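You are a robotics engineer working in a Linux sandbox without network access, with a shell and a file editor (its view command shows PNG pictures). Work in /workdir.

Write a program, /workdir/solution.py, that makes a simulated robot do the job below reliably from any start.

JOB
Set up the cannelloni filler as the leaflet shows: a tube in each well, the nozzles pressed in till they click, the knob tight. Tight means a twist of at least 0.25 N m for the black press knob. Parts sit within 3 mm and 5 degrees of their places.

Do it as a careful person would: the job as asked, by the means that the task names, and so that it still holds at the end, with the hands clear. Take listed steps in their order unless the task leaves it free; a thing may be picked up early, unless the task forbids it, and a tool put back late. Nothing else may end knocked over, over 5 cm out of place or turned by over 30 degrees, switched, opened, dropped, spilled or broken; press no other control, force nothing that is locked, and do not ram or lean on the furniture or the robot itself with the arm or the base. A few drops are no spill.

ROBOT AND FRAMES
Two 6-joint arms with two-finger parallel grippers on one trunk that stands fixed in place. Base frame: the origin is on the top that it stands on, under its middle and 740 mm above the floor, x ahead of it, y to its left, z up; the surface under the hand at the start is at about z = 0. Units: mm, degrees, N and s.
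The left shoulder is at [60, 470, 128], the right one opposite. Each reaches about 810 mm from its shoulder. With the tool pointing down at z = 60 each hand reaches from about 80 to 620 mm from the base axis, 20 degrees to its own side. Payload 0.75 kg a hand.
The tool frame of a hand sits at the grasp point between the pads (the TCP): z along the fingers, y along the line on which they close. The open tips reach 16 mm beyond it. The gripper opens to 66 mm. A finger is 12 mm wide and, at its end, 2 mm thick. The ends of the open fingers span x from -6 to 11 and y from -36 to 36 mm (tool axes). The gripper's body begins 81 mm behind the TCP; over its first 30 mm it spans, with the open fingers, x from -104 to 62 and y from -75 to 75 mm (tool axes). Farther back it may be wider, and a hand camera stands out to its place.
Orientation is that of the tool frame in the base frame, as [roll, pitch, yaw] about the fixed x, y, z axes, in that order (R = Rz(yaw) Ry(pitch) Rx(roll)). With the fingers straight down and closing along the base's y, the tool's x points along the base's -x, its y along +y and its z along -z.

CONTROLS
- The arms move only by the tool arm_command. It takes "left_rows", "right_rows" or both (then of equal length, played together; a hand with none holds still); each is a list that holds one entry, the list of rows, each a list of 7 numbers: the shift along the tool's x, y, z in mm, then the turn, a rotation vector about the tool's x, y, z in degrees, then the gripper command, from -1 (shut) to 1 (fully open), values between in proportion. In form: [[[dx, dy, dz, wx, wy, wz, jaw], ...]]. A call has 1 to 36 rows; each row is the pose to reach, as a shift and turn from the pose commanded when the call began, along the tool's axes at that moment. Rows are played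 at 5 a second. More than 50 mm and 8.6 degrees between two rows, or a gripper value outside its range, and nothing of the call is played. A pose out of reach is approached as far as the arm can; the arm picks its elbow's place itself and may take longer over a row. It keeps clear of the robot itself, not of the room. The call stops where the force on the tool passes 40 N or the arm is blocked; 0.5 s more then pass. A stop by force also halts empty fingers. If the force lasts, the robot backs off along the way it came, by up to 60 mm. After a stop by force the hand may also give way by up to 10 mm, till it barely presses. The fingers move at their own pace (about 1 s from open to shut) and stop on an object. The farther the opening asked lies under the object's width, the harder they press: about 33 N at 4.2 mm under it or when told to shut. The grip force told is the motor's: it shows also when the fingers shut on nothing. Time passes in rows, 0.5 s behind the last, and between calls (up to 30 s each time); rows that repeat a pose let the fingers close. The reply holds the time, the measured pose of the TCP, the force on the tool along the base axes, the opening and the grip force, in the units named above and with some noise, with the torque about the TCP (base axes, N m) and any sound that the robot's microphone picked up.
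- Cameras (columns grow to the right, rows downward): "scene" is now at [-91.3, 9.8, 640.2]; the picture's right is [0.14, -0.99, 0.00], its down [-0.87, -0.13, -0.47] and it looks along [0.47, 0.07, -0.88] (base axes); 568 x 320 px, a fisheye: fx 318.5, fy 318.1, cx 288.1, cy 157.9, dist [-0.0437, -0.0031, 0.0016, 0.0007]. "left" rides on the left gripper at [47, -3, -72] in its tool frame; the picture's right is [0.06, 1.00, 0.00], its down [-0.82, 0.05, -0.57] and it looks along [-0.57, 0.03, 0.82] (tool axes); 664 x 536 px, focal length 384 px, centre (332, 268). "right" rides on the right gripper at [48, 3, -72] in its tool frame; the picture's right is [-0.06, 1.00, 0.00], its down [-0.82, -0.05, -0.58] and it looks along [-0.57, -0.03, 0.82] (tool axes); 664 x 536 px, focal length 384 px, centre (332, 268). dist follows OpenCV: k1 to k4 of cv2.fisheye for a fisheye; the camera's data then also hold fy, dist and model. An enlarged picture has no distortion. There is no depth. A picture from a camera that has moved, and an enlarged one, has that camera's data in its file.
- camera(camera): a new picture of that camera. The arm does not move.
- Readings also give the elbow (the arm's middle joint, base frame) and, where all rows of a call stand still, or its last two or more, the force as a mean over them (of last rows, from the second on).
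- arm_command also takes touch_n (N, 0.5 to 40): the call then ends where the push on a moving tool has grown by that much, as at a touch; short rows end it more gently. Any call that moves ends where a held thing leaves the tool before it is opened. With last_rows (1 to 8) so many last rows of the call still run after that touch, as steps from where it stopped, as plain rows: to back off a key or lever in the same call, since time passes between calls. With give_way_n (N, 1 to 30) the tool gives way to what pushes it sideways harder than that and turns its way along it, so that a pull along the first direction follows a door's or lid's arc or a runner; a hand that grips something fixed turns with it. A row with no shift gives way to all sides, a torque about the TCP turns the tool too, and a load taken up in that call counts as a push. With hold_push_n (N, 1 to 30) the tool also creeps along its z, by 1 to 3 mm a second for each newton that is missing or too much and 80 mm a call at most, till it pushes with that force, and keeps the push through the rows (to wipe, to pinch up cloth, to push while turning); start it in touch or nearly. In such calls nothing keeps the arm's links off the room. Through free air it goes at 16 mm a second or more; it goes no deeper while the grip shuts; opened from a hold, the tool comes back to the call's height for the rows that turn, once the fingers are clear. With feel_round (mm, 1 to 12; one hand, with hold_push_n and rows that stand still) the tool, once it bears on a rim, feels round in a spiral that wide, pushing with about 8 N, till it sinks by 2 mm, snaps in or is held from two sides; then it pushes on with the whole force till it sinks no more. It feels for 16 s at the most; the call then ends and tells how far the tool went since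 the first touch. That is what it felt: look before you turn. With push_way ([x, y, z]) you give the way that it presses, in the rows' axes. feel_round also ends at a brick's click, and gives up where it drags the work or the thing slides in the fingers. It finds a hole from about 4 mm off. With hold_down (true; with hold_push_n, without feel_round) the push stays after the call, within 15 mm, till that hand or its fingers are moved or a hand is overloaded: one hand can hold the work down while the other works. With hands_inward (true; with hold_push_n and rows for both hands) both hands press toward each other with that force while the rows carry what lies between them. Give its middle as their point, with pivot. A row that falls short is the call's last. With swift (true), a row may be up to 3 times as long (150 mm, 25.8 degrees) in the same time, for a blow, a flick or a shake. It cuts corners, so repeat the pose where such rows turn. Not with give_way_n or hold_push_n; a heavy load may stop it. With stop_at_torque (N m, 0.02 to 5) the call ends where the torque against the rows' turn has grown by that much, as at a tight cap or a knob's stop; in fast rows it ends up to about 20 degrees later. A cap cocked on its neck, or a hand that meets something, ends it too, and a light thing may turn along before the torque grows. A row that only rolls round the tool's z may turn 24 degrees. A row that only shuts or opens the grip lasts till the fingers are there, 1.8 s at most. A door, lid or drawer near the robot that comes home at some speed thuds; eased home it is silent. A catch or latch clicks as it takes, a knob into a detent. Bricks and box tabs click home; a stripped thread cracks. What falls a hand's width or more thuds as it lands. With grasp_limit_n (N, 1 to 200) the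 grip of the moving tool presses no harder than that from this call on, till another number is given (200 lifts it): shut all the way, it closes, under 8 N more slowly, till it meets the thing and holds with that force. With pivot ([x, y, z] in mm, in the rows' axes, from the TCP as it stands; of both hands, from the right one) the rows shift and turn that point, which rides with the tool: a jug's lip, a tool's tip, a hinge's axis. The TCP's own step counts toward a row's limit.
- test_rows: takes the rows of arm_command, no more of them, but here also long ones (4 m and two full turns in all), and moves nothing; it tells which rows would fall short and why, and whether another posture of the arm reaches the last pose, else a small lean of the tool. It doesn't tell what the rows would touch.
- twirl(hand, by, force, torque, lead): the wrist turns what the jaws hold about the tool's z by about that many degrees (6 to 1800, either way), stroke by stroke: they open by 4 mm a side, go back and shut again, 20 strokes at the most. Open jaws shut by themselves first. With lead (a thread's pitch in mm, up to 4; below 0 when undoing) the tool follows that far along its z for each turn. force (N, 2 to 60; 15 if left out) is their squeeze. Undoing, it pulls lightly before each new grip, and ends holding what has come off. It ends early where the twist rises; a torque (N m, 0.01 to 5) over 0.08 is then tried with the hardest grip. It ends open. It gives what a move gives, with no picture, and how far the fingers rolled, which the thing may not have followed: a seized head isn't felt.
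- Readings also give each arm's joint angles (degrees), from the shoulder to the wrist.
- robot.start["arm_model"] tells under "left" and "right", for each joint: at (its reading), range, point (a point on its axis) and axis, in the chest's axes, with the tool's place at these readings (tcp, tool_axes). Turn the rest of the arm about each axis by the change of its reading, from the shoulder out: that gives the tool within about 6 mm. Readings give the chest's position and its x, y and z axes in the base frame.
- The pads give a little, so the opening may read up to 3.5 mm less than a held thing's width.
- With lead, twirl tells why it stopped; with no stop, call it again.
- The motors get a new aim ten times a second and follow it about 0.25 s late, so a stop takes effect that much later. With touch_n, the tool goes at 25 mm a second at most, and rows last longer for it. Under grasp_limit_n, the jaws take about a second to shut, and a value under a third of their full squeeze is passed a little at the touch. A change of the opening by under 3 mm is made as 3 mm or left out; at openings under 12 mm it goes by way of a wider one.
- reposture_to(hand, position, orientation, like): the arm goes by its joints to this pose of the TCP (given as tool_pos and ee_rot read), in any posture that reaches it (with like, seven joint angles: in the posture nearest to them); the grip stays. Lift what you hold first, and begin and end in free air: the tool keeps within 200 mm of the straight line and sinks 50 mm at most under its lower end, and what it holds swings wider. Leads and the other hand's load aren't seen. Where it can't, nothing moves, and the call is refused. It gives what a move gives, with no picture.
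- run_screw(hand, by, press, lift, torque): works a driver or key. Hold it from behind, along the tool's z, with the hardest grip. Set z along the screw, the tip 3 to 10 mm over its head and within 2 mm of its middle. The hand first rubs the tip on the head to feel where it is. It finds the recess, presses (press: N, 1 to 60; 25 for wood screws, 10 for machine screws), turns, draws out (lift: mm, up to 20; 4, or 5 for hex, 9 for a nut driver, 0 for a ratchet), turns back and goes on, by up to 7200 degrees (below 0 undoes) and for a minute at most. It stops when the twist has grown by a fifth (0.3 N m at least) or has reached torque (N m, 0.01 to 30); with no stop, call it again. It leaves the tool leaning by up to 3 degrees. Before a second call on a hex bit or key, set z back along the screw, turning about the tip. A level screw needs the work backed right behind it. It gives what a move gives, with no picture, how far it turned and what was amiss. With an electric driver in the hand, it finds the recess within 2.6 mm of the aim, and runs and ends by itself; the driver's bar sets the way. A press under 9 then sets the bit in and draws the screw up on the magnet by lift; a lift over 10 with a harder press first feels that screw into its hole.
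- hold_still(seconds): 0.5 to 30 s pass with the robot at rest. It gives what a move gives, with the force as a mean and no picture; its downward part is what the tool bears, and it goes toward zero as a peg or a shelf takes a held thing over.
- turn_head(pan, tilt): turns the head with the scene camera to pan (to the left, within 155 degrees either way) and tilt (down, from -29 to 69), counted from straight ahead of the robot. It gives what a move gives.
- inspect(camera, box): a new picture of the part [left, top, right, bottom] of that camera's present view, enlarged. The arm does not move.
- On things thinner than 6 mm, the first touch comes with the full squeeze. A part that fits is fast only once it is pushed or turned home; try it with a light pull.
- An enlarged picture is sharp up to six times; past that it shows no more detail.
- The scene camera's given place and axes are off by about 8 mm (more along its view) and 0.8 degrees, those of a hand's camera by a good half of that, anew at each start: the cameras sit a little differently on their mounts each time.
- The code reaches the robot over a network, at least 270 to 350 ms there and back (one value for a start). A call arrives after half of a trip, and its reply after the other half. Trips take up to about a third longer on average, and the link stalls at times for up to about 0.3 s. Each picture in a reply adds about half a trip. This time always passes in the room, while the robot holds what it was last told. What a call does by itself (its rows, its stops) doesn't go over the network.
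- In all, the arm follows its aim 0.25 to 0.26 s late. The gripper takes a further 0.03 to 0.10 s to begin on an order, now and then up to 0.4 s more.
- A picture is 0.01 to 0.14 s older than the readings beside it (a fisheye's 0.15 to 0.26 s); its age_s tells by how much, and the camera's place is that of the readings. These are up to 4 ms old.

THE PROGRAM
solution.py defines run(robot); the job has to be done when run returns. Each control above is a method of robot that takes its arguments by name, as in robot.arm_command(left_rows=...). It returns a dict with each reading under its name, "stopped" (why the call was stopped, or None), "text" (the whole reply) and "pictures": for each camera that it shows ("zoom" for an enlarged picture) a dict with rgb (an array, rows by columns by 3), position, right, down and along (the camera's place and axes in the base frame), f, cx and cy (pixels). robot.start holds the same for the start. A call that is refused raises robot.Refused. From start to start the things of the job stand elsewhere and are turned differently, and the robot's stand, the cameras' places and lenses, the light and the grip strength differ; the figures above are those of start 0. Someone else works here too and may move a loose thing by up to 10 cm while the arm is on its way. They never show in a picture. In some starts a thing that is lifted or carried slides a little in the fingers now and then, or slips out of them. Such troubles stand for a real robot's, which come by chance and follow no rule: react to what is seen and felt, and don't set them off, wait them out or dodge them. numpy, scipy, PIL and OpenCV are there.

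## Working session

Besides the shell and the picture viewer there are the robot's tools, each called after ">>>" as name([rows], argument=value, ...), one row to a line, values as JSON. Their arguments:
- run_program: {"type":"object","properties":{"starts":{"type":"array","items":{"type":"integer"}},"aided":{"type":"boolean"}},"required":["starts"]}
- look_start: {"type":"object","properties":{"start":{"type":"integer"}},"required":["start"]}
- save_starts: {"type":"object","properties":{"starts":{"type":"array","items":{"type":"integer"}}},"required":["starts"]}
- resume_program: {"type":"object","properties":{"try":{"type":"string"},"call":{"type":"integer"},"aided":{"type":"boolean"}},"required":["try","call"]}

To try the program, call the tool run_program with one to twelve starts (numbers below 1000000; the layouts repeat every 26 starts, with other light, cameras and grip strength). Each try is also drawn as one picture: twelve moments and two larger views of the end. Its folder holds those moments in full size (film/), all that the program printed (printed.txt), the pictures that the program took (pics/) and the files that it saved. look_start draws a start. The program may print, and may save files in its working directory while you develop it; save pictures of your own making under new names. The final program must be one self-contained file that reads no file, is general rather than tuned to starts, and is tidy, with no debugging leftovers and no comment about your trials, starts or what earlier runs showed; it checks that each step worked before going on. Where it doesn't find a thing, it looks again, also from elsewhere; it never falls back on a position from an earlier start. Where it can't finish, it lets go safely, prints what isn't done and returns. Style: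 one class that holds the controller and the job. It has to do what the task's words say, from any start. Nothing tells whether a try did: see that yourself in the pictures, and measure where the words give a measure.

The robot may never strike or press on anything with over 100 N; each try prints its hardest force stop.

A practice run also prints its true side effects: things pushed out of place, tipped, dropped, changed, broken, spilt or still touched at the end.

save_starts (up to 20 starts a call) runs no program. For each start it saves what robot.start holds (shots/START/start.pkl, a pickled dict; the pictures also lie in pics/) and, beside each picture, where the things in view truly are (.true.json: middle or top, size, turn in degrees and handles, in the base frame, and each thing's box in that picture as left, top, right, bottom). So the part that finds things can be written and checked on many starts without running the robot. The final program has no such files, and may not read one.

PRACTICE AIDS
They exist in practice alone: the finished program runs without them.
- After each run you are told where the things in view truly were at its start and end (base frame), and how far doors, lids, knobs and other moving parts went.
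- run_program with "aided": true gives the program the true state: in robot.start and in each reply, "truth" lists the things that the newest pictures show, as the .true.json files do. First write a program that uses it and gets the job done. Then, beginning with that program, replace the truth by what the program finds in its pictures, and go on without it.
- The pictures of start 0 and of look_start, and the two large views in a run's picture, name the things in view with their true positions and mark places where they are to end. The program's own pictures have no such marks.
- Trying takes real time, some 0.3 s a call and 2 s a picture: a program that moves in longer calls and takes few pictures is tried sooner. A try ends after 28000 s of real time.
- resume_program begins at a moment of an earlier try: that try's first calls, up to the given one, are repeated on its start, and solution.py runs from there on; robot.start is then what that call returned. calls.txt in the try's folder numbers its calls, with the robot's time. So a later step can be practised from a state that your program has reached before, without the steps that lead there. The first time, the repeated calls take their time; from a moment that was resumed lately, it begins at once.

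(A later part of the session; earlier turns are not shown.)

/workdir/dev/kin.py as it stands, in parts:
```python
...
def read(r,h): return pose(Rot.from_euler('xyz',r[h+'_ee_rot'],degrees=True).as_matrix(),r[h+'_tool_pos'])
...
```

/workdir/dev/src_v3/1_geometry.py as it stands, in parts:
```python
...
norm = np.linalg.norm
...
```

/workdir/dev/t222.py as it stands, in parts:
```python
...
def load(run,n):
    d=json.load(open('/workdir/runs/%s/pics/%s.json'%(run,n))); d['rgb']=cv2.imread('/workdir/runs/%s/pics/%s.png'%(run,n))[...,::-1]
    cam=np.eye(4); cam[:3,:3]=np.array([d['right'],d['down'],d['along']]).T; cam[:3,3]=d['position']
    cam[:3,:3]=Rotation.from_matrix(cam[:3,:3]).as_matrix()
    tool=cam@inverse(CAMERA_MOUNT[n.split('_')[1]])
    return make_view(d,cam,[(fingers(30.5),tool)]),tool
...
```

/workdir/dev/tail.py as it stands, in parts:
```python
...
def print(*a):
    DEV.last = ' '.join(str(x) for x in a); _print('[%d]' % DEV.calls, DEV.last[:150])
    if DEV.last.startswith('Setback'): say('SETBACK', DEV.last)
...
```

View /workdir/v/ends082.png

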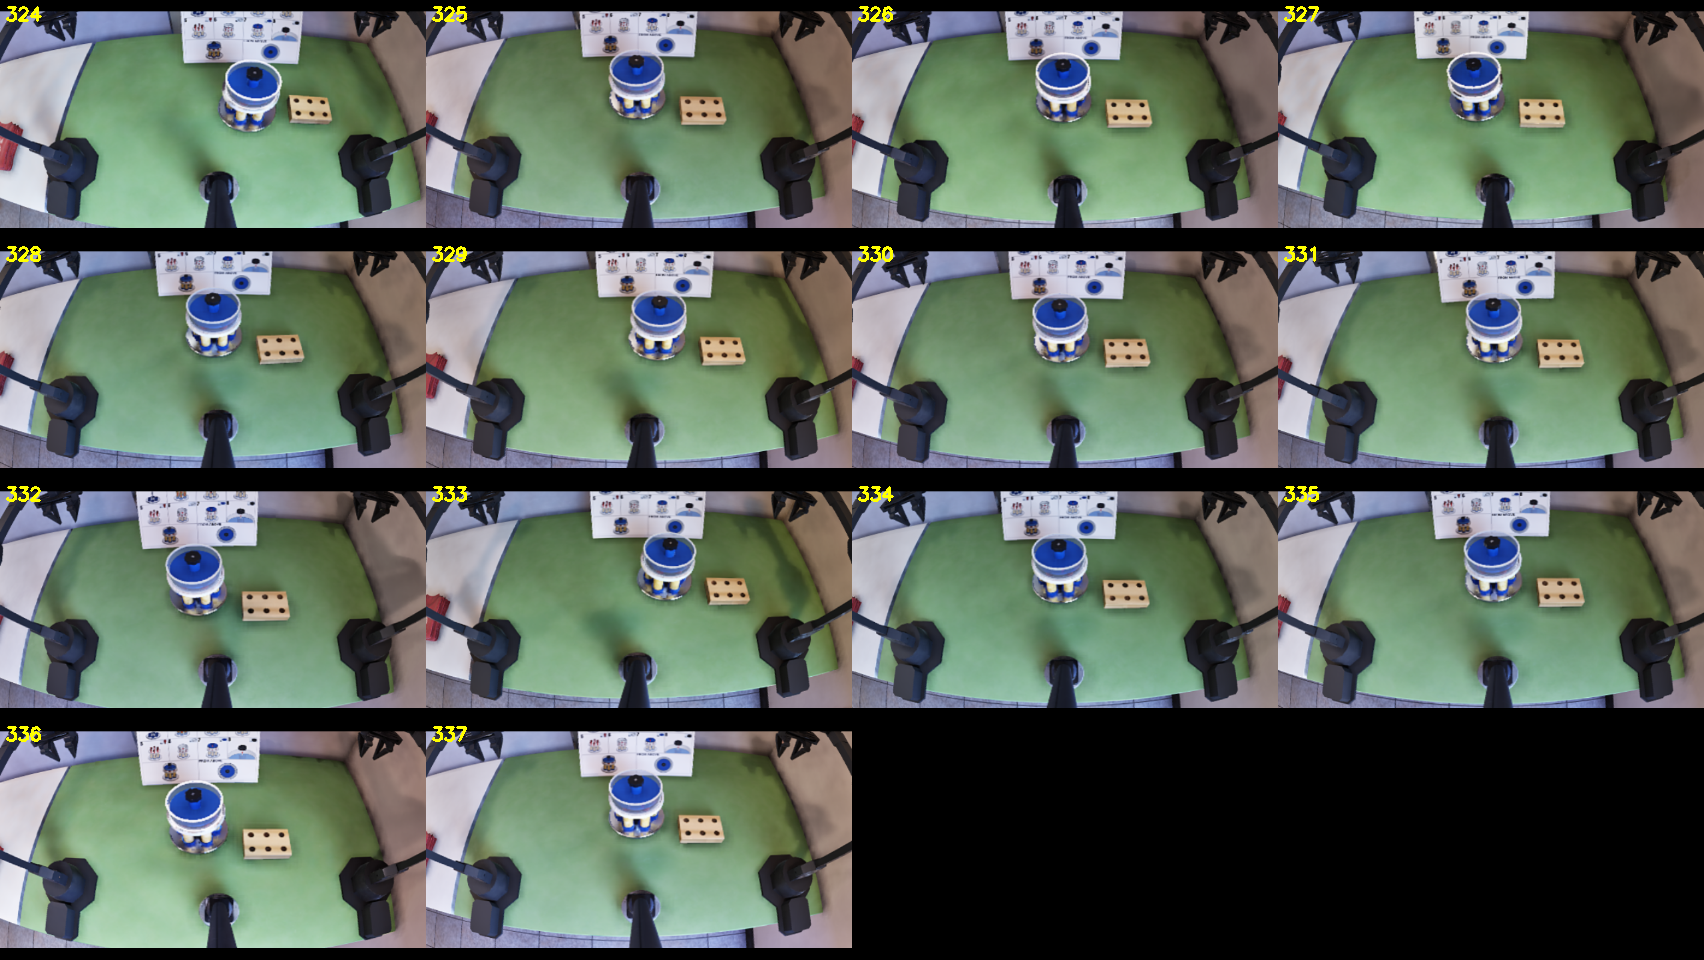

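View /workdir/runs/082_start324/film.png

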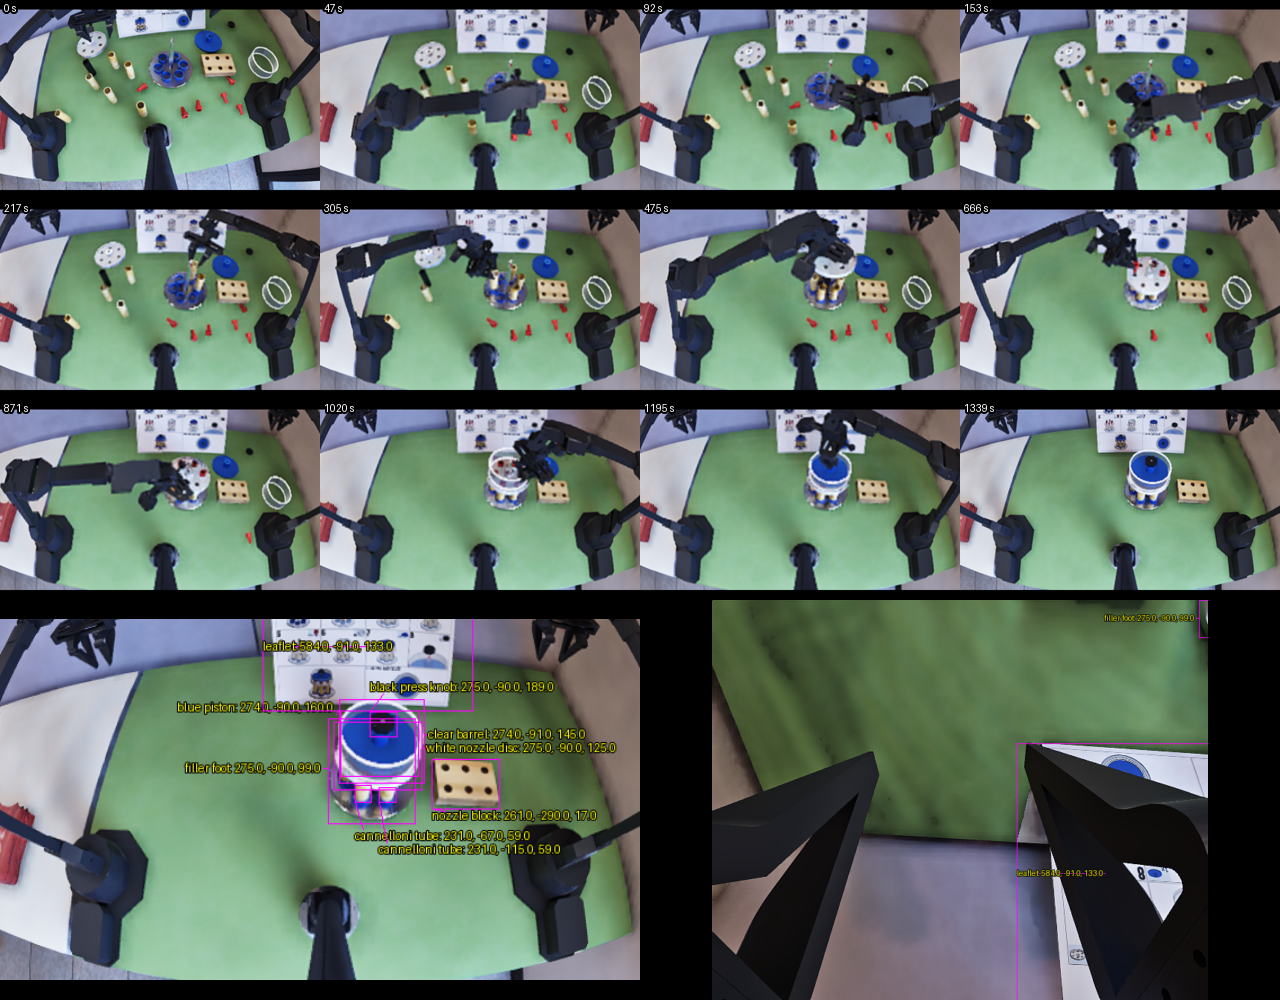

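>>> save_starts(starts=[324,328])

```text
shots/324: start.pkl, pics/000_scene.true.json, pics/000_right.true.json, pics/000_left.true.json
shots/328: start.pkl, pics/000_scene.true.json, pics/000_right.true.json, pics/000_left.true.json
```

```bash
cd /workdir && python - <<'E'
import cv2,glob,numpy as np,json
def sheet(run,names,out):
    ims=[]
    for n in names:
        im=cv2.resize(cv2.imread('runs/%s/pics/%s.png'%(run,n)),(415,335)); cv2.putText(im,n,(5,20),0,.6,(0,255,255),2); ims.append(im)
    cv2.imwrite('v/'+out,np.vstack([np.hstack(ims[i:i+4]) for i in range(0,len(ims),4)]))
sheet('082_start332',['162_left','164_left','170_left','172_left','178_left','181_left','185_zoom','189_right','194_right','196_right','211_right','214_right'],'t332.png')
sheet('082_start324',['488_right','504_right','506_right','514_right','515_right','519_right','521_right','526_right','528_right','537_right','541_right','543_right'],'t324.png')
for s in (324,328):
    for f in glob.glob('shots/%d/**/*scene.true.json'%s,recursive=True):
        d=json.load(open(f)); d=d if isinstance(d,list) else d.get('things',d)
        print(s,[t for t in d if 'block' in str(t)])
E
```

```text
324 []
328 []
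```

View /workdir/v/t332.png

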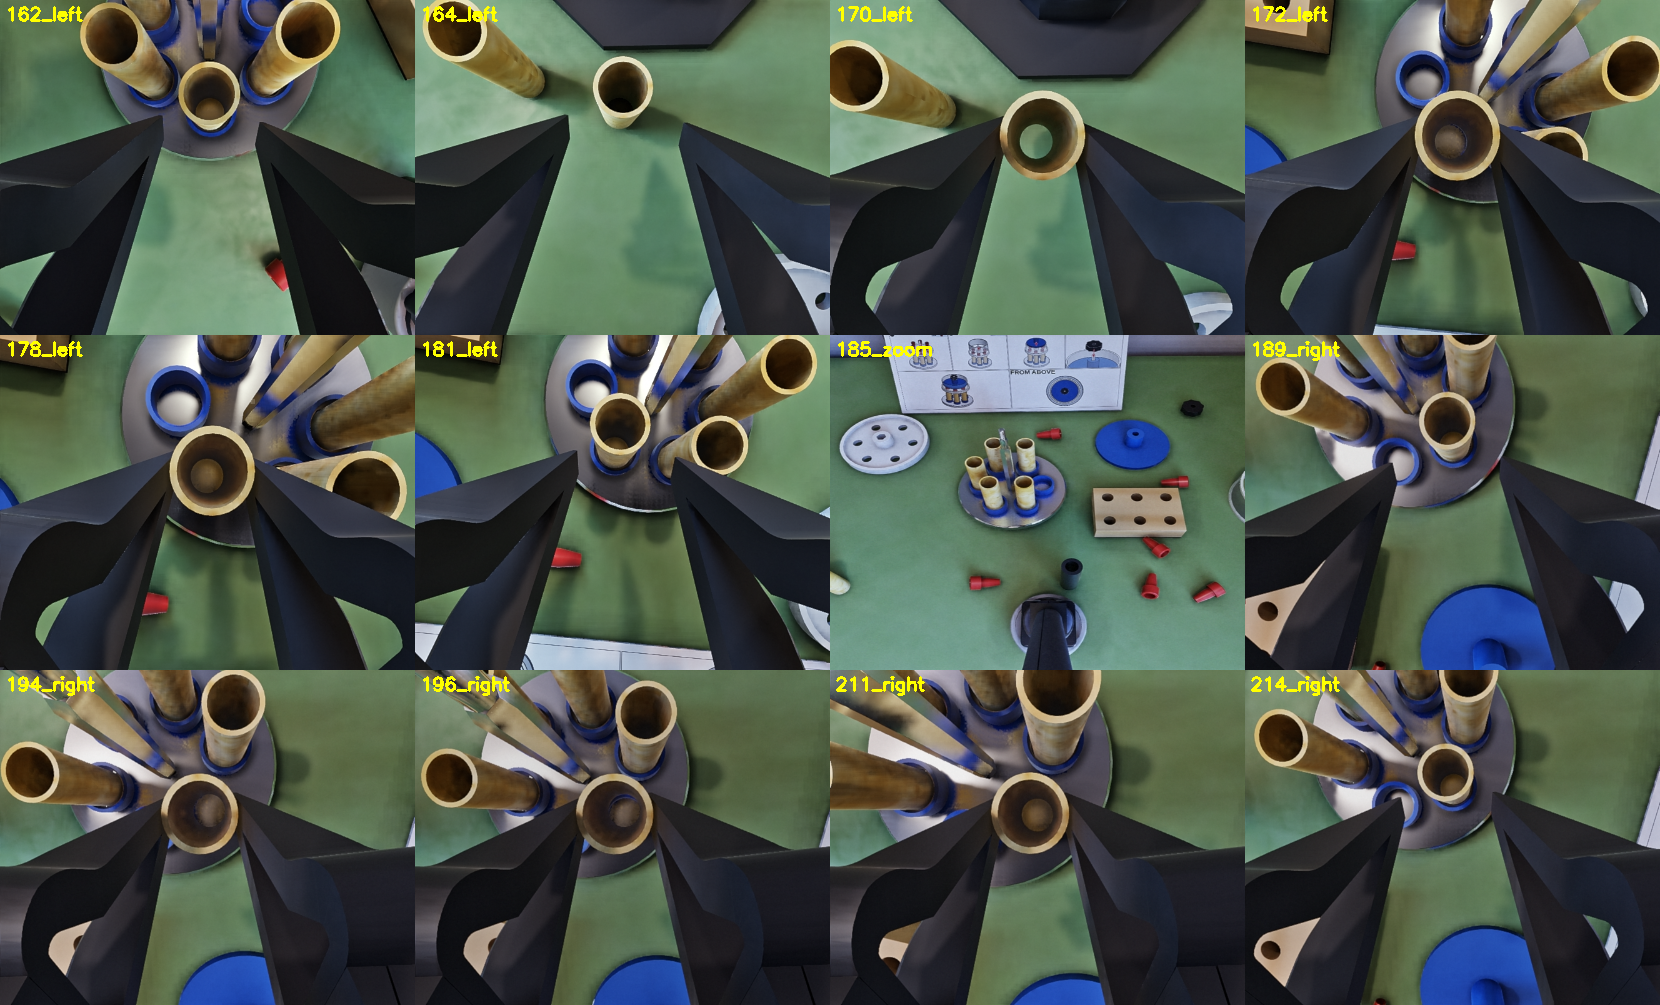

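View /workdir/v/t324.png

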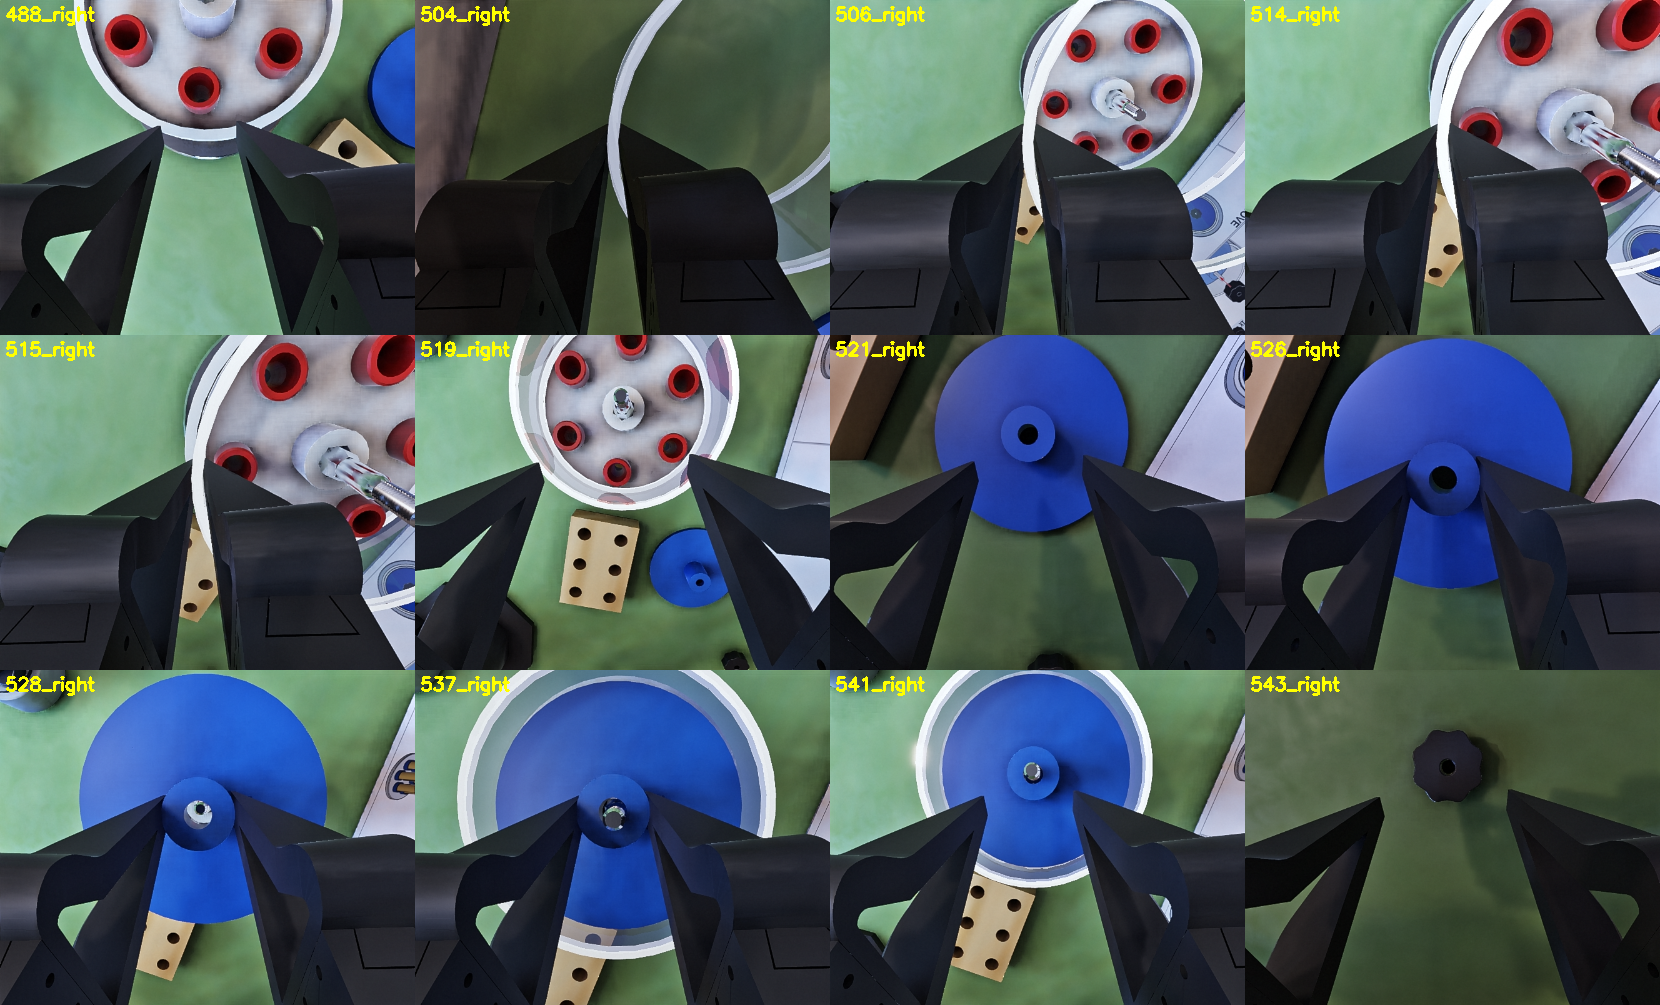

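```bash
cd /workdir && python - <<'E'
import json,glob,numpy as np
for s in (324,328):
    for f in sorted(glob.glob('shots/%d/pics/*.true.json'%s)):
        d=json.load(open(f)); d=d if isinstance(d,list) else d.get('things',d)
        print(f,len(d),[ {k:t[k] for k in t if k in('name','centre','turn','yaw')} for t in d if 'block' in str(t)])
# every disc pose consistent with the rounded true positions of 324's nozzles
obs=np.array([[272,-40],[319,-113],[233,-117],[317,-63],[277,-140],[230,-67]])-[275,-90]
a0=np.radians(np.round((np.degrees(np.arctan2(obs[:,1],obs[:,0]))-30)/60)*60+30)
nom=50*np.c_[np.cos(a0),np.sin(a0)]
out=[]
for t in np.arange(2.5,3.5,.02):
    for x in np.arange(-.5,.5,.02):
        for y in np.arange(-.5,.5,.02):
            p=50*np.c_[np.cos(a0+np.radians(t)),np.sin(a0+np.radians(t))]+[x,y]
            if abs(p-obs).max()<=.5: out.append((t,np.linalg.norm(p-nom,axis=1).max()))
out=np.array(out); print('turn, worst nozzle: min',out.min(0).round(2),'mean',out.mean(0).round(2),'max',out.max(0).round(2),'share under 3 mm',(out[:,1]<3).mean())
E
cat dev/probe.py; grep -n "camera\|inspect" runs/082_start324/calls.txt | tail -30 | tr '\n' ';'
```

```text
shots/324/pics/000_left.true.json 16 []
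shots/324/pics/000_right.true.json 16 []
shots/324/pics/000_scene.true.json 16 []
shots/328/pics/000_left.true.json 16 []
shots/328/pics/000_right.true.json 16 []
shots/328/pics/000_scene.true.json 16 []
turn, worst nozzle: min [2.5 2.5] mean [2.81 2.78] max [3.22 3.13] share under 3 mm 0.9465554749818709
def run(robot):
    print({k: v for k, v in robot.start.items() if k in ('stopped', 'heard') or k.startswith(('left_tool', 'left_ee', 'left_ft', 'left_wrist', 'left_grip', 'left_joint '))})
    r = robot.camera(camera='left')
    for t in r.get('truth') or []:
        if 'disc' in t['name'] or 'foot' in t['name']: print({k: v for k, v in t.items() if k not in ('box', 'size')})
437:437 975.2 s camera;440:440 987.6 s camera;443:443 993.3 s inspect;444:444 993.8 s inspect;445:445 994.3 s inspect;447:447 999.1 s camera;453:453 1008.9 s camera;455:455 1015.1 s camera;462:462 1030.3 s camera;463:463 1030.8 s camera;467:467 1037.6 s camera;469:469 1041.5 s camera;474:474 1049.8 s camera;476:476 1054.9 s camera;485:485 1073.2 s camera;488:488 1077.7 s camera;490:490 1082.6 s camera;495:495 1091.1 s camera;497:497 1095.9 s camera;502:502 1103.1 s camera;505:505 1107.6 s camera;508:508 1119.5 s camera;519:519 1146.9 s camera;529:529 1171.8 s camera;539:539 1197.6 s camera;550:550 1224.2 s camera;560:560 1249.5 s camera;571:571 1276.1 s camera;581:581 1301.3 s camera;596:596 1324.9 s camera;
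```

```bash
cd /workdir && cat > solution.py <<'E'
def run(robot):
    print({k: v for k, v in robot.start.items() if k in ('stopped', 'heard') or k.startswith(('right_tool', 'right_ee', 'right_ft', 'right_wrist', 'right_grip'))})
    r = robot.camera(camera='right')
    for t in r.get('truth') or []:
        if any(w in t['name'] for w in ('disc', 'foot', 'barrel', 'piston', 'block')): print({k: v for k, v in t.items() if k not in ('box', 'size')})
E
python - <<'E'
import cv2,glob,numpy as np
rows=[]
for s in (324,328):
    fs=sorted(glob.glob('runs/082_start%d/film/*.png'%s))[1:]
    ims=[cv2.resize(cv2.imread(f),(568,320))[100:190,320:460] for f in fs]
    rows.append(np.hstack(ims))
cv2.imwrite('v/blocks.png',np.vstack(rows))
E
```

```text
(no output)
```

View /workdir/v/blocks.png

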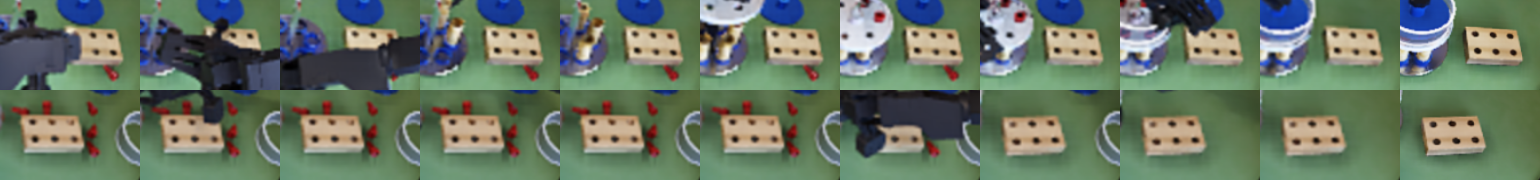

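>>> resume_program(try="082_start324", call=467, aided=true)

```text
start 324: the program ran to its end; ended at 1038 s after 1 calls; force stops 0; side effects: none; picture: runs/085_start324/film.png
truly, at the start (base frame, mm): cannelloni tube middle [175.0, 151.0, 45.0], turned 114.0 degrees; cannelloni tube middle [269.0, 71.0, 45.0], turned -174.0 degrees; cannelloni tube middle [244.0, 225.0, 45.0], turned -79.0 degrees; cannelloni tube middle [118.0, 355.0, 45.0], turned 170.0 degrees; cannelloni tube middle [104.0, 39.0, 45.0], turned -144.0 degrees; cannelloni tube middle [328.0, 135.0, 45.0], turned -163.0 degrees; black spacer sleeve middle [312.0, 240.0, 48.0], turned -135.0 degrees; white nozzle disc middle [482.0, 258.0, 15.0], turned 9.0 degrees; clear barrel middle [250.0, -526.0, 28.0], turned -63.0 degrees; blue piston middle [405.0, -292.0, 20.0], turned -90.0 degrees; red nozzle middle [102.0, -167.0, 10.0], turned -60.0 degrees; red nozzle middle [204.0, 35.0, 10.0], turned 111.0 degrees; red nozzle middle [56.0, -333.0, 10.0], turned -168.0 degrees; red nozzle middle [189.0, -326.0, 10.0], turned 96.0 degrees; red nozzle middle [114.0, -280.0, 10.0], turned -168.0 degrees; red nozzle middle [84.0, -107.0, 10.0], turned 7.0 degrees
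truly, at the end (base frame, mm): cannelloni tube middle [276.0, -139.0, 59.0], turned -158.0 degrees; cannelloni tube middle [231.0, -67.0, 59.0], turned 15.0 degrees; cannelloni tube middle [319.0, -114.0, 59.0], turned -158.0 degrees; cannelloni tube middle [231.0, -115.0, 59.0], turned -79.0 degrees; black spacer sleeve middle [276.0, -90.0, 62.0], turned -65.0 degrees; white nozzle disc middle [275.0, -90.0, 125.0], turned -90.0 degrees; clear barrel middle [275.0, -89.0, 145.0], turned -159.0 degrees; blue piston middle [405.0, -292.0, 20.0], turned -90.0 degrees; red nozzle middle [275.0, -40.0, 111.0], turned 32.0 degrees; red nozzle middle [319.0, -115.0, 111.0], turned -11.0 degrees; red nozzle middle [232.0, -115.0, 111.0], turned -129.0 degrees; red nozzle middle [318.0, -65.0, 111.0], turned 102.0 degrees; red nozzle middle [276.0, -140.0, 111.0], turned -80.0 degrees; red nozzle middle [232.0, -65.0, 111.0], turned 137.0 degrees; black press knob middle [506.0, -454.0, 10.0], turned -80.0 degrees; filler foot middle [275.0, -90.0, 99.0], turned -90.0 degrees
{'stopped': None, 'right_tool_pos': [278.4, -135.2, 239.7], 'right_ee_rot': [-176.5, -20.2, 92.1], 'right_ft_force': [3.6, 5.3, 1.4], 'right_wrist_torque': [-0.18, 0.09, 0.03], 'right_grip_width': 66.0}
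{'name': 'white nozzle disc', 'centre': [275.0, -90.0, 125.0], 'yaw': -90.0, 'tilt': 0, 'foot_top_z': [110.0, 140.0]}
{'name': 'clear barrel', 'centre': [275.0, -89.0, 145.0], 'yaw': -159.0, 'tilt': 0, 'foot_top_z': [118.0, 173.0]}
{'name': 'blue piston', 'centre': [405.0, -292.0, 20.0], 'yaw': -90.0, 'tilt': 0, 'foot_top_z': [0.0, 40.0]}
```

>>> resume_program(try="082_start324", call=485, aided=true)

```text
start 324: the program ran to its end; ended at 1074 s after 1 calls; force stops 0; side effects: can piston is still touched; picture: runs/086_start324/film.png
truly, at the start (base frame, mm): cannelloni tube middle [175.0, 151.0, 45.0], turned 114.0 degrees; cannelloni tube middle [269.0, 71.0, 45.0], turned -174.0 degrees; cannelloni tube middle [244.0, 225.0, 45.0], turned -79.0 degrees; cannelloni tube middle [118.0, 355.0, 45.0], turned 170.0 degrees; cannelloni tube middle [104.0, 39.0, 45.0], turned -144.0 degrees; cannelloni tube middle [328.0, 135.0, 45.0], turned -163.0 degrees; black spacer sleeve middle [312.0, 240.0, 48.0], turned -135.0 degrees; white nozzle disc middle [482.0, 258.0, 15.0], turned 9.0 degrees; clear barrel middle [250.0, -526.0, 28.0], turned -63.0 degrees; blue piston middle [405.0, -292.0, 20.0], turned -90.0 degrees; red nozzle middle [102.0, -167.0, 10.0], turned -60.0 degrees; red nozzle middle [204.0, 35.0, 10.0], turned 111.0 degrees; red nozzle middle [56.0, -333.0, 10.0], turned -168.0 degrees; red nozzle middle [189.0, -326.0, 10.0], turned 96.0 degrees; red nozzle middle [114.0, -280.0, 10.0], turned -168.0 degrees; red nozzle middle [84.0, -107.0, 10.0], turned 7.0 degrees
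truly, at the end (base frame, mm): cannelloni tube middle [231.0, -67.0, 59.0], turned 15.0 degrees; cannelloni tube middle [231.0, -115.0, 59.0], turned -79.0 degrees; white nozzle disc middle [275.0, -90.0, 125.0], turned -87.0 degrees; clear barrel middle [275.0, -91.0, 145.0], turned -155.0 degrees; blue piston middle [274.0, -90.0, 163.0], turned -92.0 degrees; black press knob middle [506.0, -454.0, 10.0], turned -80.0 degrees; filler foot middle [275.0, -90.0, 99.0], turned -90.0 degrees; nozzle block middle [261.0, -290.0, 17.0], turned -94.0 degrees; leaflet middle [584.0, -91.0, 133.0], turned -90.0 degrees
{'stopped': None, 'right_tool_pos': [276.2, -97.5, 185.4], 'right_ee_rot': [-176.5, -25.9, 102.0], 'right_ft_force': [-1.1, -0.3, -2.2], 'right_wrist_torque': [0.05, 0.06, 0.02], 'right_grip_width': 27.6}
{'name': 'white nozzle disc', 'centre': [275.0, -90.0, 125.0], 'yaw': -87.0, 'tilt': 0, 'foot_top_z': [110.0, 140.0]}
{'name': 'clear barrel', 'centre': [275.0, -91.0, 145.0], 'yaw': -155.0, 'tilt': 0, 'foot_top_z': [118.0, 173.0]}
{'name': 'blue piston', 'centre': [274.0, -90.0, 163.0], 'yaw': -92.0, 'tilt': 4, 'foot_top_z': [138.0, 189.0]}
{'name': 'filler foot', 'centre': [275.0, -90.0, 99.0], 'yaw': -90.0, 'tilt': 0, 'foot_top_z': [0.0, 198.0]}
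{'name': 'nozzle block', 'centre': [261.0, -290.0, 17.0], 'yaw': -94.0, 'tilt': 0, 'foot_top_z': [0.0, 35.0]}
```

>>> resume_program(try="082_start324", call=488, aided=true)

```text
start 324: the program ran to its end; ended at 1079 s after 1 calls; force stops 0; side effects: none; picture: runs/087_start324/film.png
truly, at the start (base frame, mm): cannelloni tube middle [175.0, 151.0, 45.0], turned 114.0 degrees; cannelloni tube middle [269.0, 71.0, 45.0], turned -174.0 degrees; cannelloni tube middle [244.0, 225.0, 45.0], turned -79.0 degrees; cannelloni tube middle [118.0, 355.0, 45.0], turned 170.0 degrees; cannelloni tube middle [104.0, 39.0, 45.0], turned -144.0 degrees; cannelloni tube middle [328.0, 135.0, 45.0], turned -163.0 degrees; black spacer sleeve middle [312.0, 240.0, 48.0], turned -135.0 degrees; white nozzle disc middle [482.0, 258.0, 15.0], turned 9.0 degrees; clear barrel middle [250.0, -526.0, 28.0], turned -63.0 degrees; blue piston middle [405.0, -292.0, 20.0], turned -90.0 degrees; red nozzle middle [102.0, -167.0, 10.0], turned -60.0 degrees; red nozzle middle [204.0, 35.0, 10.0], turned 111.0 degrees; red nozzle middle [56.0, -333.0, 10.0], turned -168.0 degrees; red nozzle middle [189.0, -326.0, 10.0], turned 96.0 degrees; red nozzle middle [114.0, -280.0, 10.0], turned -168.0 degrees; red nozzle middle [84.0, -107.0, 10.0], turned 7.0 degrees
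truly, at the end (base frame, mm): cannelloni tube middle [231.0, -67.0, 59.0], turned 15.0 degrees; cannelloni tube middle [231.0, -115.0, 59.0], turned -79.0 degrees; white nozzle disc middle [275.0, -90.0, 125.0], turned -87.0 degrees; clear barrel middle [275.0, -91.0, 145.0], turned -155.0 degrees; blue piston middle [275.0, -90.0, 160.0], turned -92.0 degrees; black press knob middle [506.0, -454.0, 10.0], turned -80.0 degrees; filler foot middle [275.0, -90.0, 99.0], turned -90.0 degrees; nozzle block middle [261.0, -290.0, 17.0], turned -94.0 degrees; leaflet middle [584.0, -91.0, 133.0], turned -90.0 degrees
{'stopped': None, 'right_tool_pos': [282.7, -116.7, 226.5], 'right_ee_rot': [-175.9, -25.2, 101.4], 'right_ft_force': [0.7, 2.3, -3.9], 'right_wrist_torque': [0.19, -0.05, -0.1], 'right_grip_width': 39.6}
{'name': 'white nozzle disc', 'centre': [275.0, -90.0, 125.0], 'yaw': -87.0, 'tilt': 0, 'foot_top_z': [110.0, 140.0]}
{'name': 'clear barrel', 'centre': [275.0, -91.0, 145.0], 'yaw': -155.0, 'tilt': 0, 'foot_top_z': [118.0, 173.0]}
{'name': 'blue piston', 'centre': [275.0, -90.0, 160.0], 'yaw': -92.0, 'tilt': 0, 'foot_top_z': [140.0, 180.0]}
{'name': 'filler foot', 'centre': [275.0, -90.0, 99.0], 'yaw': -90.0, 'tilt': 0, 'foot_top_z': [0.0, 198.0]}
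{'name': 'nozzle block', 'centre': [261.0, -290.0, 17.0], 'yaw': -94.0, 'tilt': 0, 'foot_top_z': [0.0, 35.0]}
```

```bash
cd /workdir; sed -n 474,510p runs/082_start324/calls.txt | tr '\n' ';'
```

```text
474 1049.8 s camera;475 1054.6 s arm_command;476 1054.9 s camera;477 1056.5 s arm_command;478 1058.0 s arm_command;479 1059.5 s arm_command;480 1060.9 s arm_command;481 1063.0 s arm_command;482 1065.3 s arm_command;483 1067.4 s arm_command;484 1072.8 s arm_command;485 1073.2 s camera;486 1075.2 s arm_command;487 1077.4 s arm_command;488 1077.7 s camera;489 1082.2 s arm_command;490 1082.6 s camera;491 1084.7 s arm_command;492 1086.8 s arm_command;493 1088.6 s arm_command;494 1090.7 s arm_command;495 1091.1 s camera;496 1095.6 s arm_command;497 1095.9 s camera;498 1097.8 s arm_command;499 1099.2 s arm_command;500 1101.1 s arm_command;501 1102.8 s arm_command;502 1103.1 s camera;503 1104.9 s arm_command;504 1107.2 s arm_command;505 1107.6 s camera;506 1113.7 s arm_command;507 1119.2 s arm_command;508 1119.5 s camera;509 1122.3 s arm_command;510 1123.6 s arm_command;
```

```bash
cd /workdir && cat > /tmp/pw.py <<'E'
import glob,re
n=0
for f in sorted(glob.glob('runs/0[5-8]*/log.txt')):
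    txt=open(f).read().split('\n'); cur=None
    for l in txt+['0 ADVANCE end']:
        m=re.match(r'\s*(\d+) ADVANCE (\w+)',l)
        if m:
            if cur is not None and any('lower/' in x for x in cur):
                n+=1
                if any('wiggle' in x for x in cur):
                    print(f)
                    for x in cur:
                        if 'lower/' in x: print('   ',re.sub(r'dq \[.*?\]','',x)[:130])
            cur=[] if m.group(2)=='piston' else None
        elif cur is not None: cur.append(l)
print(n)
E
python /tmp/pw.py
cat > solution.py <<'E'
def show(robot, tag, reply):
    print(tag, {k: v for k, v in reply.items() if k in ('stopped', 'heard') or k.startswith(('right_tool', 'right_ee', 'right_ft', 'right_grip'))})
    r = robot.camera(camera='scene')
    for t in r.get('truth') or []:
        if any(w in t['name'] for w in ('disc', 'barrel', 'piston')): print('  ', {k: v for k, v in t.items() if k not in ('box', 'size')})
def run(robot):
    show(robot, 'before', robot.start)
    show(robot, 'opened', robot.arm_command(right_rows=[[[0, 0, 0, 0, 0, 0, 2 * 39 / 66 - 1]] * 3]))
    show(robot, 'away', robot.arm_command(right_rows=[[[0, 0, -z, 0, 0, 0, 2 * 39 / 66 - 1] for z in range(5, 46, 8)]]))
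E
```

```text
runs/053_start202/log.txt
    427 lower/nudge r 6 pad [268.5  61.2 224. ] err [-1.1  1.1  2.7]  F [-0.5 -0.3  0.5] w 28.1 23.9
    428 lower/glide r 8 pad [269.5  60.2 198. ] err [0.1 0.5 2.9]  F [ 5.8 11.2  3.2] w 27.8 23.8
    429 lower/glide r 7 pad [269.5  61.5 182.2] err [ 0.1  1.8 13.4]  F [ 0.6 -0.6 14.7] w 27.4 24.4
    430 lower/wiggle r 23 pad [269.7  59.2 170. ] err [ 0.3 -0.4  1.2]  F [ -5.9 -12.3   1.6] w 27.4 24.3
runs/063_start221/log.txt
    470 lower/glide r 8 pad [320.2  11.3 201.9] err [ 1.2 -1.8  6.6]  F [6.5 9.3 5.5] w 27.3 32.4
    471 lower/glide r 7 pad [318.6  14.5 177.8] err [-0.4  1.4  8.8]  F [1.4 2.5 8.2] w 27.3 33.5
    479 lower/glide r 7 pad [319.5  14.9 201.8] err [0.5 1.6 6.7]  F [5.9 9.3 3.9] w 27.3 33.2
    480 lower/glide r 7 pad [319.4  14.4 197.8] err [ 0.5  1.2 28.9]  F [ -2.6 -10.3  24.3] w 27.6 32.9
    481 lower/wiggle r 23 pad [319.1  13.1 170.2] err [ 0.1 -0.1  1.3]  F [-5.1 -8.6  0.4] w 27.3 32.7
runs/065_start217/log.txt
    497 lower/glide r 7 pad [272.6 -38.3 203.1] err [-2.   0.3  5.9]  F [4.8 6.9 4.6] w 27.6 28.5
    498 lower/glide r 7 pad [273.8 -37.2 183.2] err [-0.8  1.3 12.2]  F [ 1.2 -1.1 13.6] w 27.6 28.4
    499 lower/wiggle r 23 pad [274.8 -39.1 171.3] err [ 0.2 -0.5  0.3]  F [-3.6 -7.6 -2.1] w 27.6 29.2
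runs/069_start1109/log.txt
    430 lower/nudge r 6 pad [317.1 -38.4 222.7] err [1.2 0.3 1.8]  F [-1.5 -1.2 -0.2] w 29.2 32.2
    431 lower/glide r 8 pad [316.6 -39.2 200.3] err [1.4 0.2 5.6]  F [5.8 6.1 3.1] w 29.2 33.3
    432 lower/glide r 7 pad [315.9 -37.8 181.8] err [ 0.7  1.6 13.4]  F [ 0.  -2.7 14.9] w 28.8 33.1
    433 lower/wiggle r 23 pad [315.6 -38.6 169.5] err [0.4 0.8 1.1]  F [-5.5 -6.7 -3.4] w 28.1 33.0
runs/080_start301/log.txt
    406 lower/nudge r 10 pad [323.7  61.6 225.8] err [-0.   0.5  4.5]  F [0.8 3.6 2.9] w 27.3 30.2
    407 lower/glide r 10 pad [325.1  60.5 202.5] err [1.9 0.1 7.4]  F [ 5.2 12.5  4.1] w 27.3 30.0
    408 lower/glide r 6 pad [324.2  60.6 197.5] err [ 0.9  0.2 24.6]  F [ 1.5  6.  10.3] w 27.3 29.8
    409 lower/wiggle r 23 pad [323.7  61.  178.2] err [0.5 0.6 5.3]  F [ -5.9 -10.7  -4.4] w 27.3 29.9
runs/080_start305/log.txt
    446 lower/nudge r 6 pad [328.6  15.7 226.7] err [0.1 0.2 5.7]  F [-1.   0.2  1.2] w 28.1 33.2
    447 lower/wiggle r 24 pad [328.   17.  225.2] err [-0.5  1.5  4.2]  F [-5.1 -5.8 -2.9] w 28.1 33.0
    448 lower/glide r 8 pad [327.   15.8 195.5] err [-1.   0.9  0.8]  F [ 7.5 10.1  1.4] w 28.1 32.9
    449 lower/glide r 6 pad [327.8  15.7 176.9] err [-0.1  0.9  4.4]  F [0.2 0.5 2. ] w 27.9 33.3
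runs/080_start306/log.txt
    445 lower/nudge r 6 pad [270.6  60.8 223. ] err [0.9 0.1 1.1]  F [1.4 2.9 2.6] w 28.1 32.9
    446 lower/glide r 8 pad [271.1  61.5 202.4] err [1.9 1.4 6.7]  F [4.2 8.7 5.8] w 27.8 32.8
    447 lower/glide r 6 pad [269.8  61.3 182.5] err [0.5 1.2 9.1]  F [ 0.8 -0.4 10.3] w 27.4 32.5
    448 lower/wiggle r 23 pad [269.5  61.5 182.3] err [0.3 1.4 8.9]  F [ -6.8 -14.2   3.9] w 27.4 32.9
    454 lower/nudge r 5 pad [269.7  62.3 221.3] err [ 0.4  1.3 -0.3]  F [1.1 4.2 2.8] w 27.4 33.2
    455 lower/glide r 9 pad [269.6  62.2 198.8] err [0.3 1.9 3.5]  F [ 5.8 11.2  2.5] w 27.4 33.5
    456 lower/glide r 6 pad [269.6  62.  193.5] err [ 0.4  1.7 20.5]  F [2.4 2.2 9.8] w 27.4 33.5
    457 lower/wiggle r 23 pad [269.1  61.2 175.9] err [-0.2  0.9  2.8]  F [ -7.9 -15.6  -2.2] w 27.4 32.4
52
```

>>> resume_program(try="082_start324", call=483, aided=true)

```text
start 324: the program ran to its end; ended at 1073 s after 5 calls; force stops 0; side effects: none; picture: runs/088_start324/film.png
truly, at the start (base frame, mm): cannelloni tube middle [175.0, 151.0, 45.0], turned 114.0 degrees; cannelloni tube middle [269.0, 71.0, 45.0], turned -174.0 degrees; cannelloni tube middle [244.0, 225.0, 45.0], turned -79.0 degrees; cannelloni tube middle [118.0, 355.0, 45.0], turned 170.0 degrees; cannelloni tube middle [104.0, 39.0, 45.0], turned -144.0 degrees; cannelloni tube middle [328.0, 135.0, 45.0], turned -163.0 degrees; black spacer sleeve middle [312.0, 240.0, 48.0], turned -135.0 degrees; white nozzle disc middle [482.0, 258.0, 15.0], turned 9.0 degrees; clear barrel middle [250.0, -526.0, 28.0], turned -63.0 degrees; blue piston middle [405.0, -292.0, 20.0], turned -90.0 degrees; red nozzle middle [102.0, -167.0, 10.0], turned -60.0 degrees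; red nozzle middle [204.0, 35.0, 10.0], turned 111.0 degrees; red nozzle middle [56.0, -333.0, 10.0], turned -168.0 degrees; red nozzle middle [189.0, -326.0, 10.0], turned 96.0 degrees; red nozzle middle [114.0, -280.0, 10.0], turned -168.0 degrees; red nozzle middle [84.0, -107.0, 10.0], turned 7.0 degrees
truly, at the end (base frame, mm): cannelloni tube middle [231.0, -67.0, 59.0], turned 15.0 degrees; cannelloni tube middle [231.0, -115.0, 59.0], turned -79.0 degrees; white nozzle disc middle [275.0, -90.0, 125.0], turned -87.0 degrees; clear barrel middle [275.0, -91.0, 145.0], turned -155.0 degrees; blue piston middle [275.0, -90.0, 160.0], turned -93.0 degrees; black press knob middle [506.0, -454.0, 10.0], turned -80.0 degrees; filler foot middle [275.0, -90.0, 99.0], turned -90.0 degrees; nozzle block middle [261.0, -290.0, 17.0], turned -94.0 degrees; leaflet middle [584.0, -91.0, 133.0], turned -90.0 degrees
before {'stopped': None, 'right_tool_pos': [276.8, -97.7, 191.1], 'right_ee_rot': [-176.5, -25.9, 101.9], 'right_ft_force': [-0.2, 0.2, 7.3], 'right_grip_width': 27.6}
   {'name': 'white nozzle disc', 'centre': [275.0, -90.0, 125.0], 'yaw': -87.0, 'tilt': 0, 'foot_top_z': [110.0, 140.0]}
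   {'name': 'clear barrel', 'centre': [275.0, -91.0, 145.0], 'yaw': -155.0, 'tilt': 0, 'foot_top_z': [118.0, 173.0]}
   {'name': 'blue piston', 'centre': [274.0, -90.0, 169.0], 'yaw': -93.0, 'tilt': 5, 'foot_top_z': [141.0, 197.0]}
opened {'stopped': None, 'right_tool_pos': [275.8, -98.5, 186.5], 'right_ee_rot': [-175.9, -25.5, 101.6], 'right_ft_force': [0.9, 1.1, 2.7], 'right_grip_width': 39.6}
   {'name': 'white nozzle disc', 'centre': [275.0, -90.0, 125.0], 'yaw': -87.0, 'tilt': 0, 'foot_top_z': [110.0, 140.0]}
   {'name': 'clear barrel', 'centre': [275.0, -91.0, 145.0], 'yaw': -155.0, 'tilt': 0, 'foot_top_z': [118.0, 173.0]}
   {'name': 'blue piston', 'centre': [275.0, -90.0, 160.0], 'yaw': -93.0, 'tilt': 0, 'foot_top_z': [140.0, 180.0]}
away {'stopped': None, 'right_tool_pos': [282.2, -114.7, 214.0], 'right_ee_rot': [-174.6, -24.6, 101.3], 'right_ft_force': [0.3, 1.8, -3.5], 'right_grip_width': 39.6}
   {'name': 'white nozzle disc', 'centre': [275.0, -90.0, 125.0], 'yaw': -87.0, 'tilt': 0, 'foot_top_z': [110.0, 140.0]}
   {'name': 'clear barrel', 'centre': [275.0, -91.0, 145.0], 'yaw': -155.0, 'tilt': 0, 'foot_top_z': [118.0, 173.0]}
   {'name': 'blue piston', 'centre': [275.0, -90.0, 160.0], 'yaw': -93.0, 'tilt': 0, 'foot_top_z': [140.0, 180.0]}
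```

>>> resume_program(try="082_start324", call=482, aided=true)

```text
start 324: the program ran to its end; ended at 1071 s after 5 calls; force stops 0; side effects: none; picture: runs/089_start324/film.png
truly, at the start (base frame, mm): cannelloni tube middle [175.0, 151.0, 45.0], turned 114.0 degrees; cannelloni tube middle [269.0, 71.0, 45.0], turned -174.0 degrees; cannelloni tube middle [244.0, 225.0, 45.0], turned -79.0 degrees; cannelloni tube middle [118.0, 355.0, 45.0], turned 170.0 degrees; cannelloni tube middle [104.0, 39.0, 45.0], turned -144.0 degrees; cannelloni tube middle [328.0, 135.0, 45.0], turned -163.0 degrees; black spacer sleeve middle [312.0, 240.0, 48.0], turned -135.0 degrees; white nozzle disc middle [482.0, 258.0, 15.0], turned 9.0 degrees; clear barrel middle [250.0, -526.0, 28.0], turned -63.0 degrees; blue piston middle [405.0, -292.0, 20.0], turned -90.0 degrees; red nozzle middle [102.0, -167.0, 10.0], turned -60.0 degrees; red nozzle middle [204.0, 35.0, 10.0], turned 111.0 degrees; red nozzle middle [56.0, -333.0, 10.0], turned -168.0 degrees; red nozzle middle [189.0, -326.0, 10.0], turned 96.0 degrees; red nozzle middle [114.0, -280.0, 10.0], turned -168.0 degrees; red nozzle middle [84.0, -107.0, 10.0], turned 7.0 degrees
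truly, at the end (base frame, mm): cannelloni tube middle [231.0, -67.0, 59.0], turned 15.0 degrees; cannelloni tube middle [231.0, -115.0, 59.0], turned -79.0 degrees; white nozzle disc middle [275.0, -90.0, 125.0], turned -88.0 degrees; clear barrel middle [275.0, -90.0, 145.0], turned -157.0 degrees; blue piston middle [275.0, -90.0, 182.0], turned -99.0 degrees; red nozzle middle [233.0, -116.0, 111.0], turned -128.0 degrees; red nozzle middle [231.0, -66.0, 112.0], turned 139.0 degrees; black press knob middle [506.0, -454.0, 10.0], turned -80.0 degrees; filler foot middle [275.0, -90.0, 99.0], turned -90.0 degrees; nozzle block middle [261.0, -290.0, 17.0], turned -94.0 degrees; leaflet middle [584.0, -91.0, 133.0], turned -90.0 degrees
before {'stopped': None, 'right_tool_pos': [276.6, -99.1, 209.2], 'right_ee_rot': [-175.7, -25.4, 101.1], 'right_ft_force': [3.9, 6.0, 1.4], 'right_grip_width': 28.3}
   {'name': 'white nozzle disc', 'centre': [275.0, -90.0, 125.0], 'yaw': -88.0, 'tilt': 1, 'foot_top_z': [108.0, 142.0]}
   {'name': 'clear barrel', 'centre': [275.0, -90.0, 146.0], 'yaw': -157.0, 'tilt': 1, 'foot_top_z': [116.0, 175.0]}
   {'name': 'blue piston', 'centre': [275.0, -92.0, 187.0], 'yaw': -99.0, 'tilt': 5, 'foot_top_z': [160.0, 215.0]}
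opened {'stopped': None, 'right_tool_pos': [276.6, -99.0, 209.1], 'right_ee_rot': [-176.0, -25.5, 101.6], 'right_ft_force': [4.7, 5.4, 1.2], 'right_grip_width': 39.4}
   {'name': 'white nozzle disc', 'centre': [275.0, -90.0, 125.0], 'yaw': -88.0, 'tilt': 1, 'foot_top_z': [109.0, 141.0]}
   {'name': 'clear barrel', 'centre': [275.0, -90.0, 145.0], 'yaw': -157.0, 'tilt': 1, 'foot_top_z': [117.0, 174.0]}
   {'name': 'blue piston', 'centre': [275.0, -90.0, 182.0], 'yaw': -99.0, 'tilt': 9, 'foot_top_z': [148.0, 216.0]}
away {'stopped': None, 'right_tool_pos': [281.4, -118.3, 245.4], 'right_ee_rot': [-175.5, -25.4, 101.4], 'right_ft_force': [0.3, 0.9, -3.4], 'right_grip_width': 39.4}
   {'name': 'white nozzle disc', 'centre': [275.0, -90.0, 125.0], 'yaw': -88.0, 'tilt': 1, 'foot_top_z': [109.0, 141.0]}
   {'name': 'clear barrel', 'centre': [275.0, -90.0, 145.0], 'yaw': -157.0, 'tilt': 1, 'foot_top_z': [117.0, 174.0]}
   {'name': 'blue piston', 'centre': [275.0, -90.0, 182.0], 'yaw': -99.0, 'tilt': 9, 'foot_top_z': [148.0, 216.0]}
```

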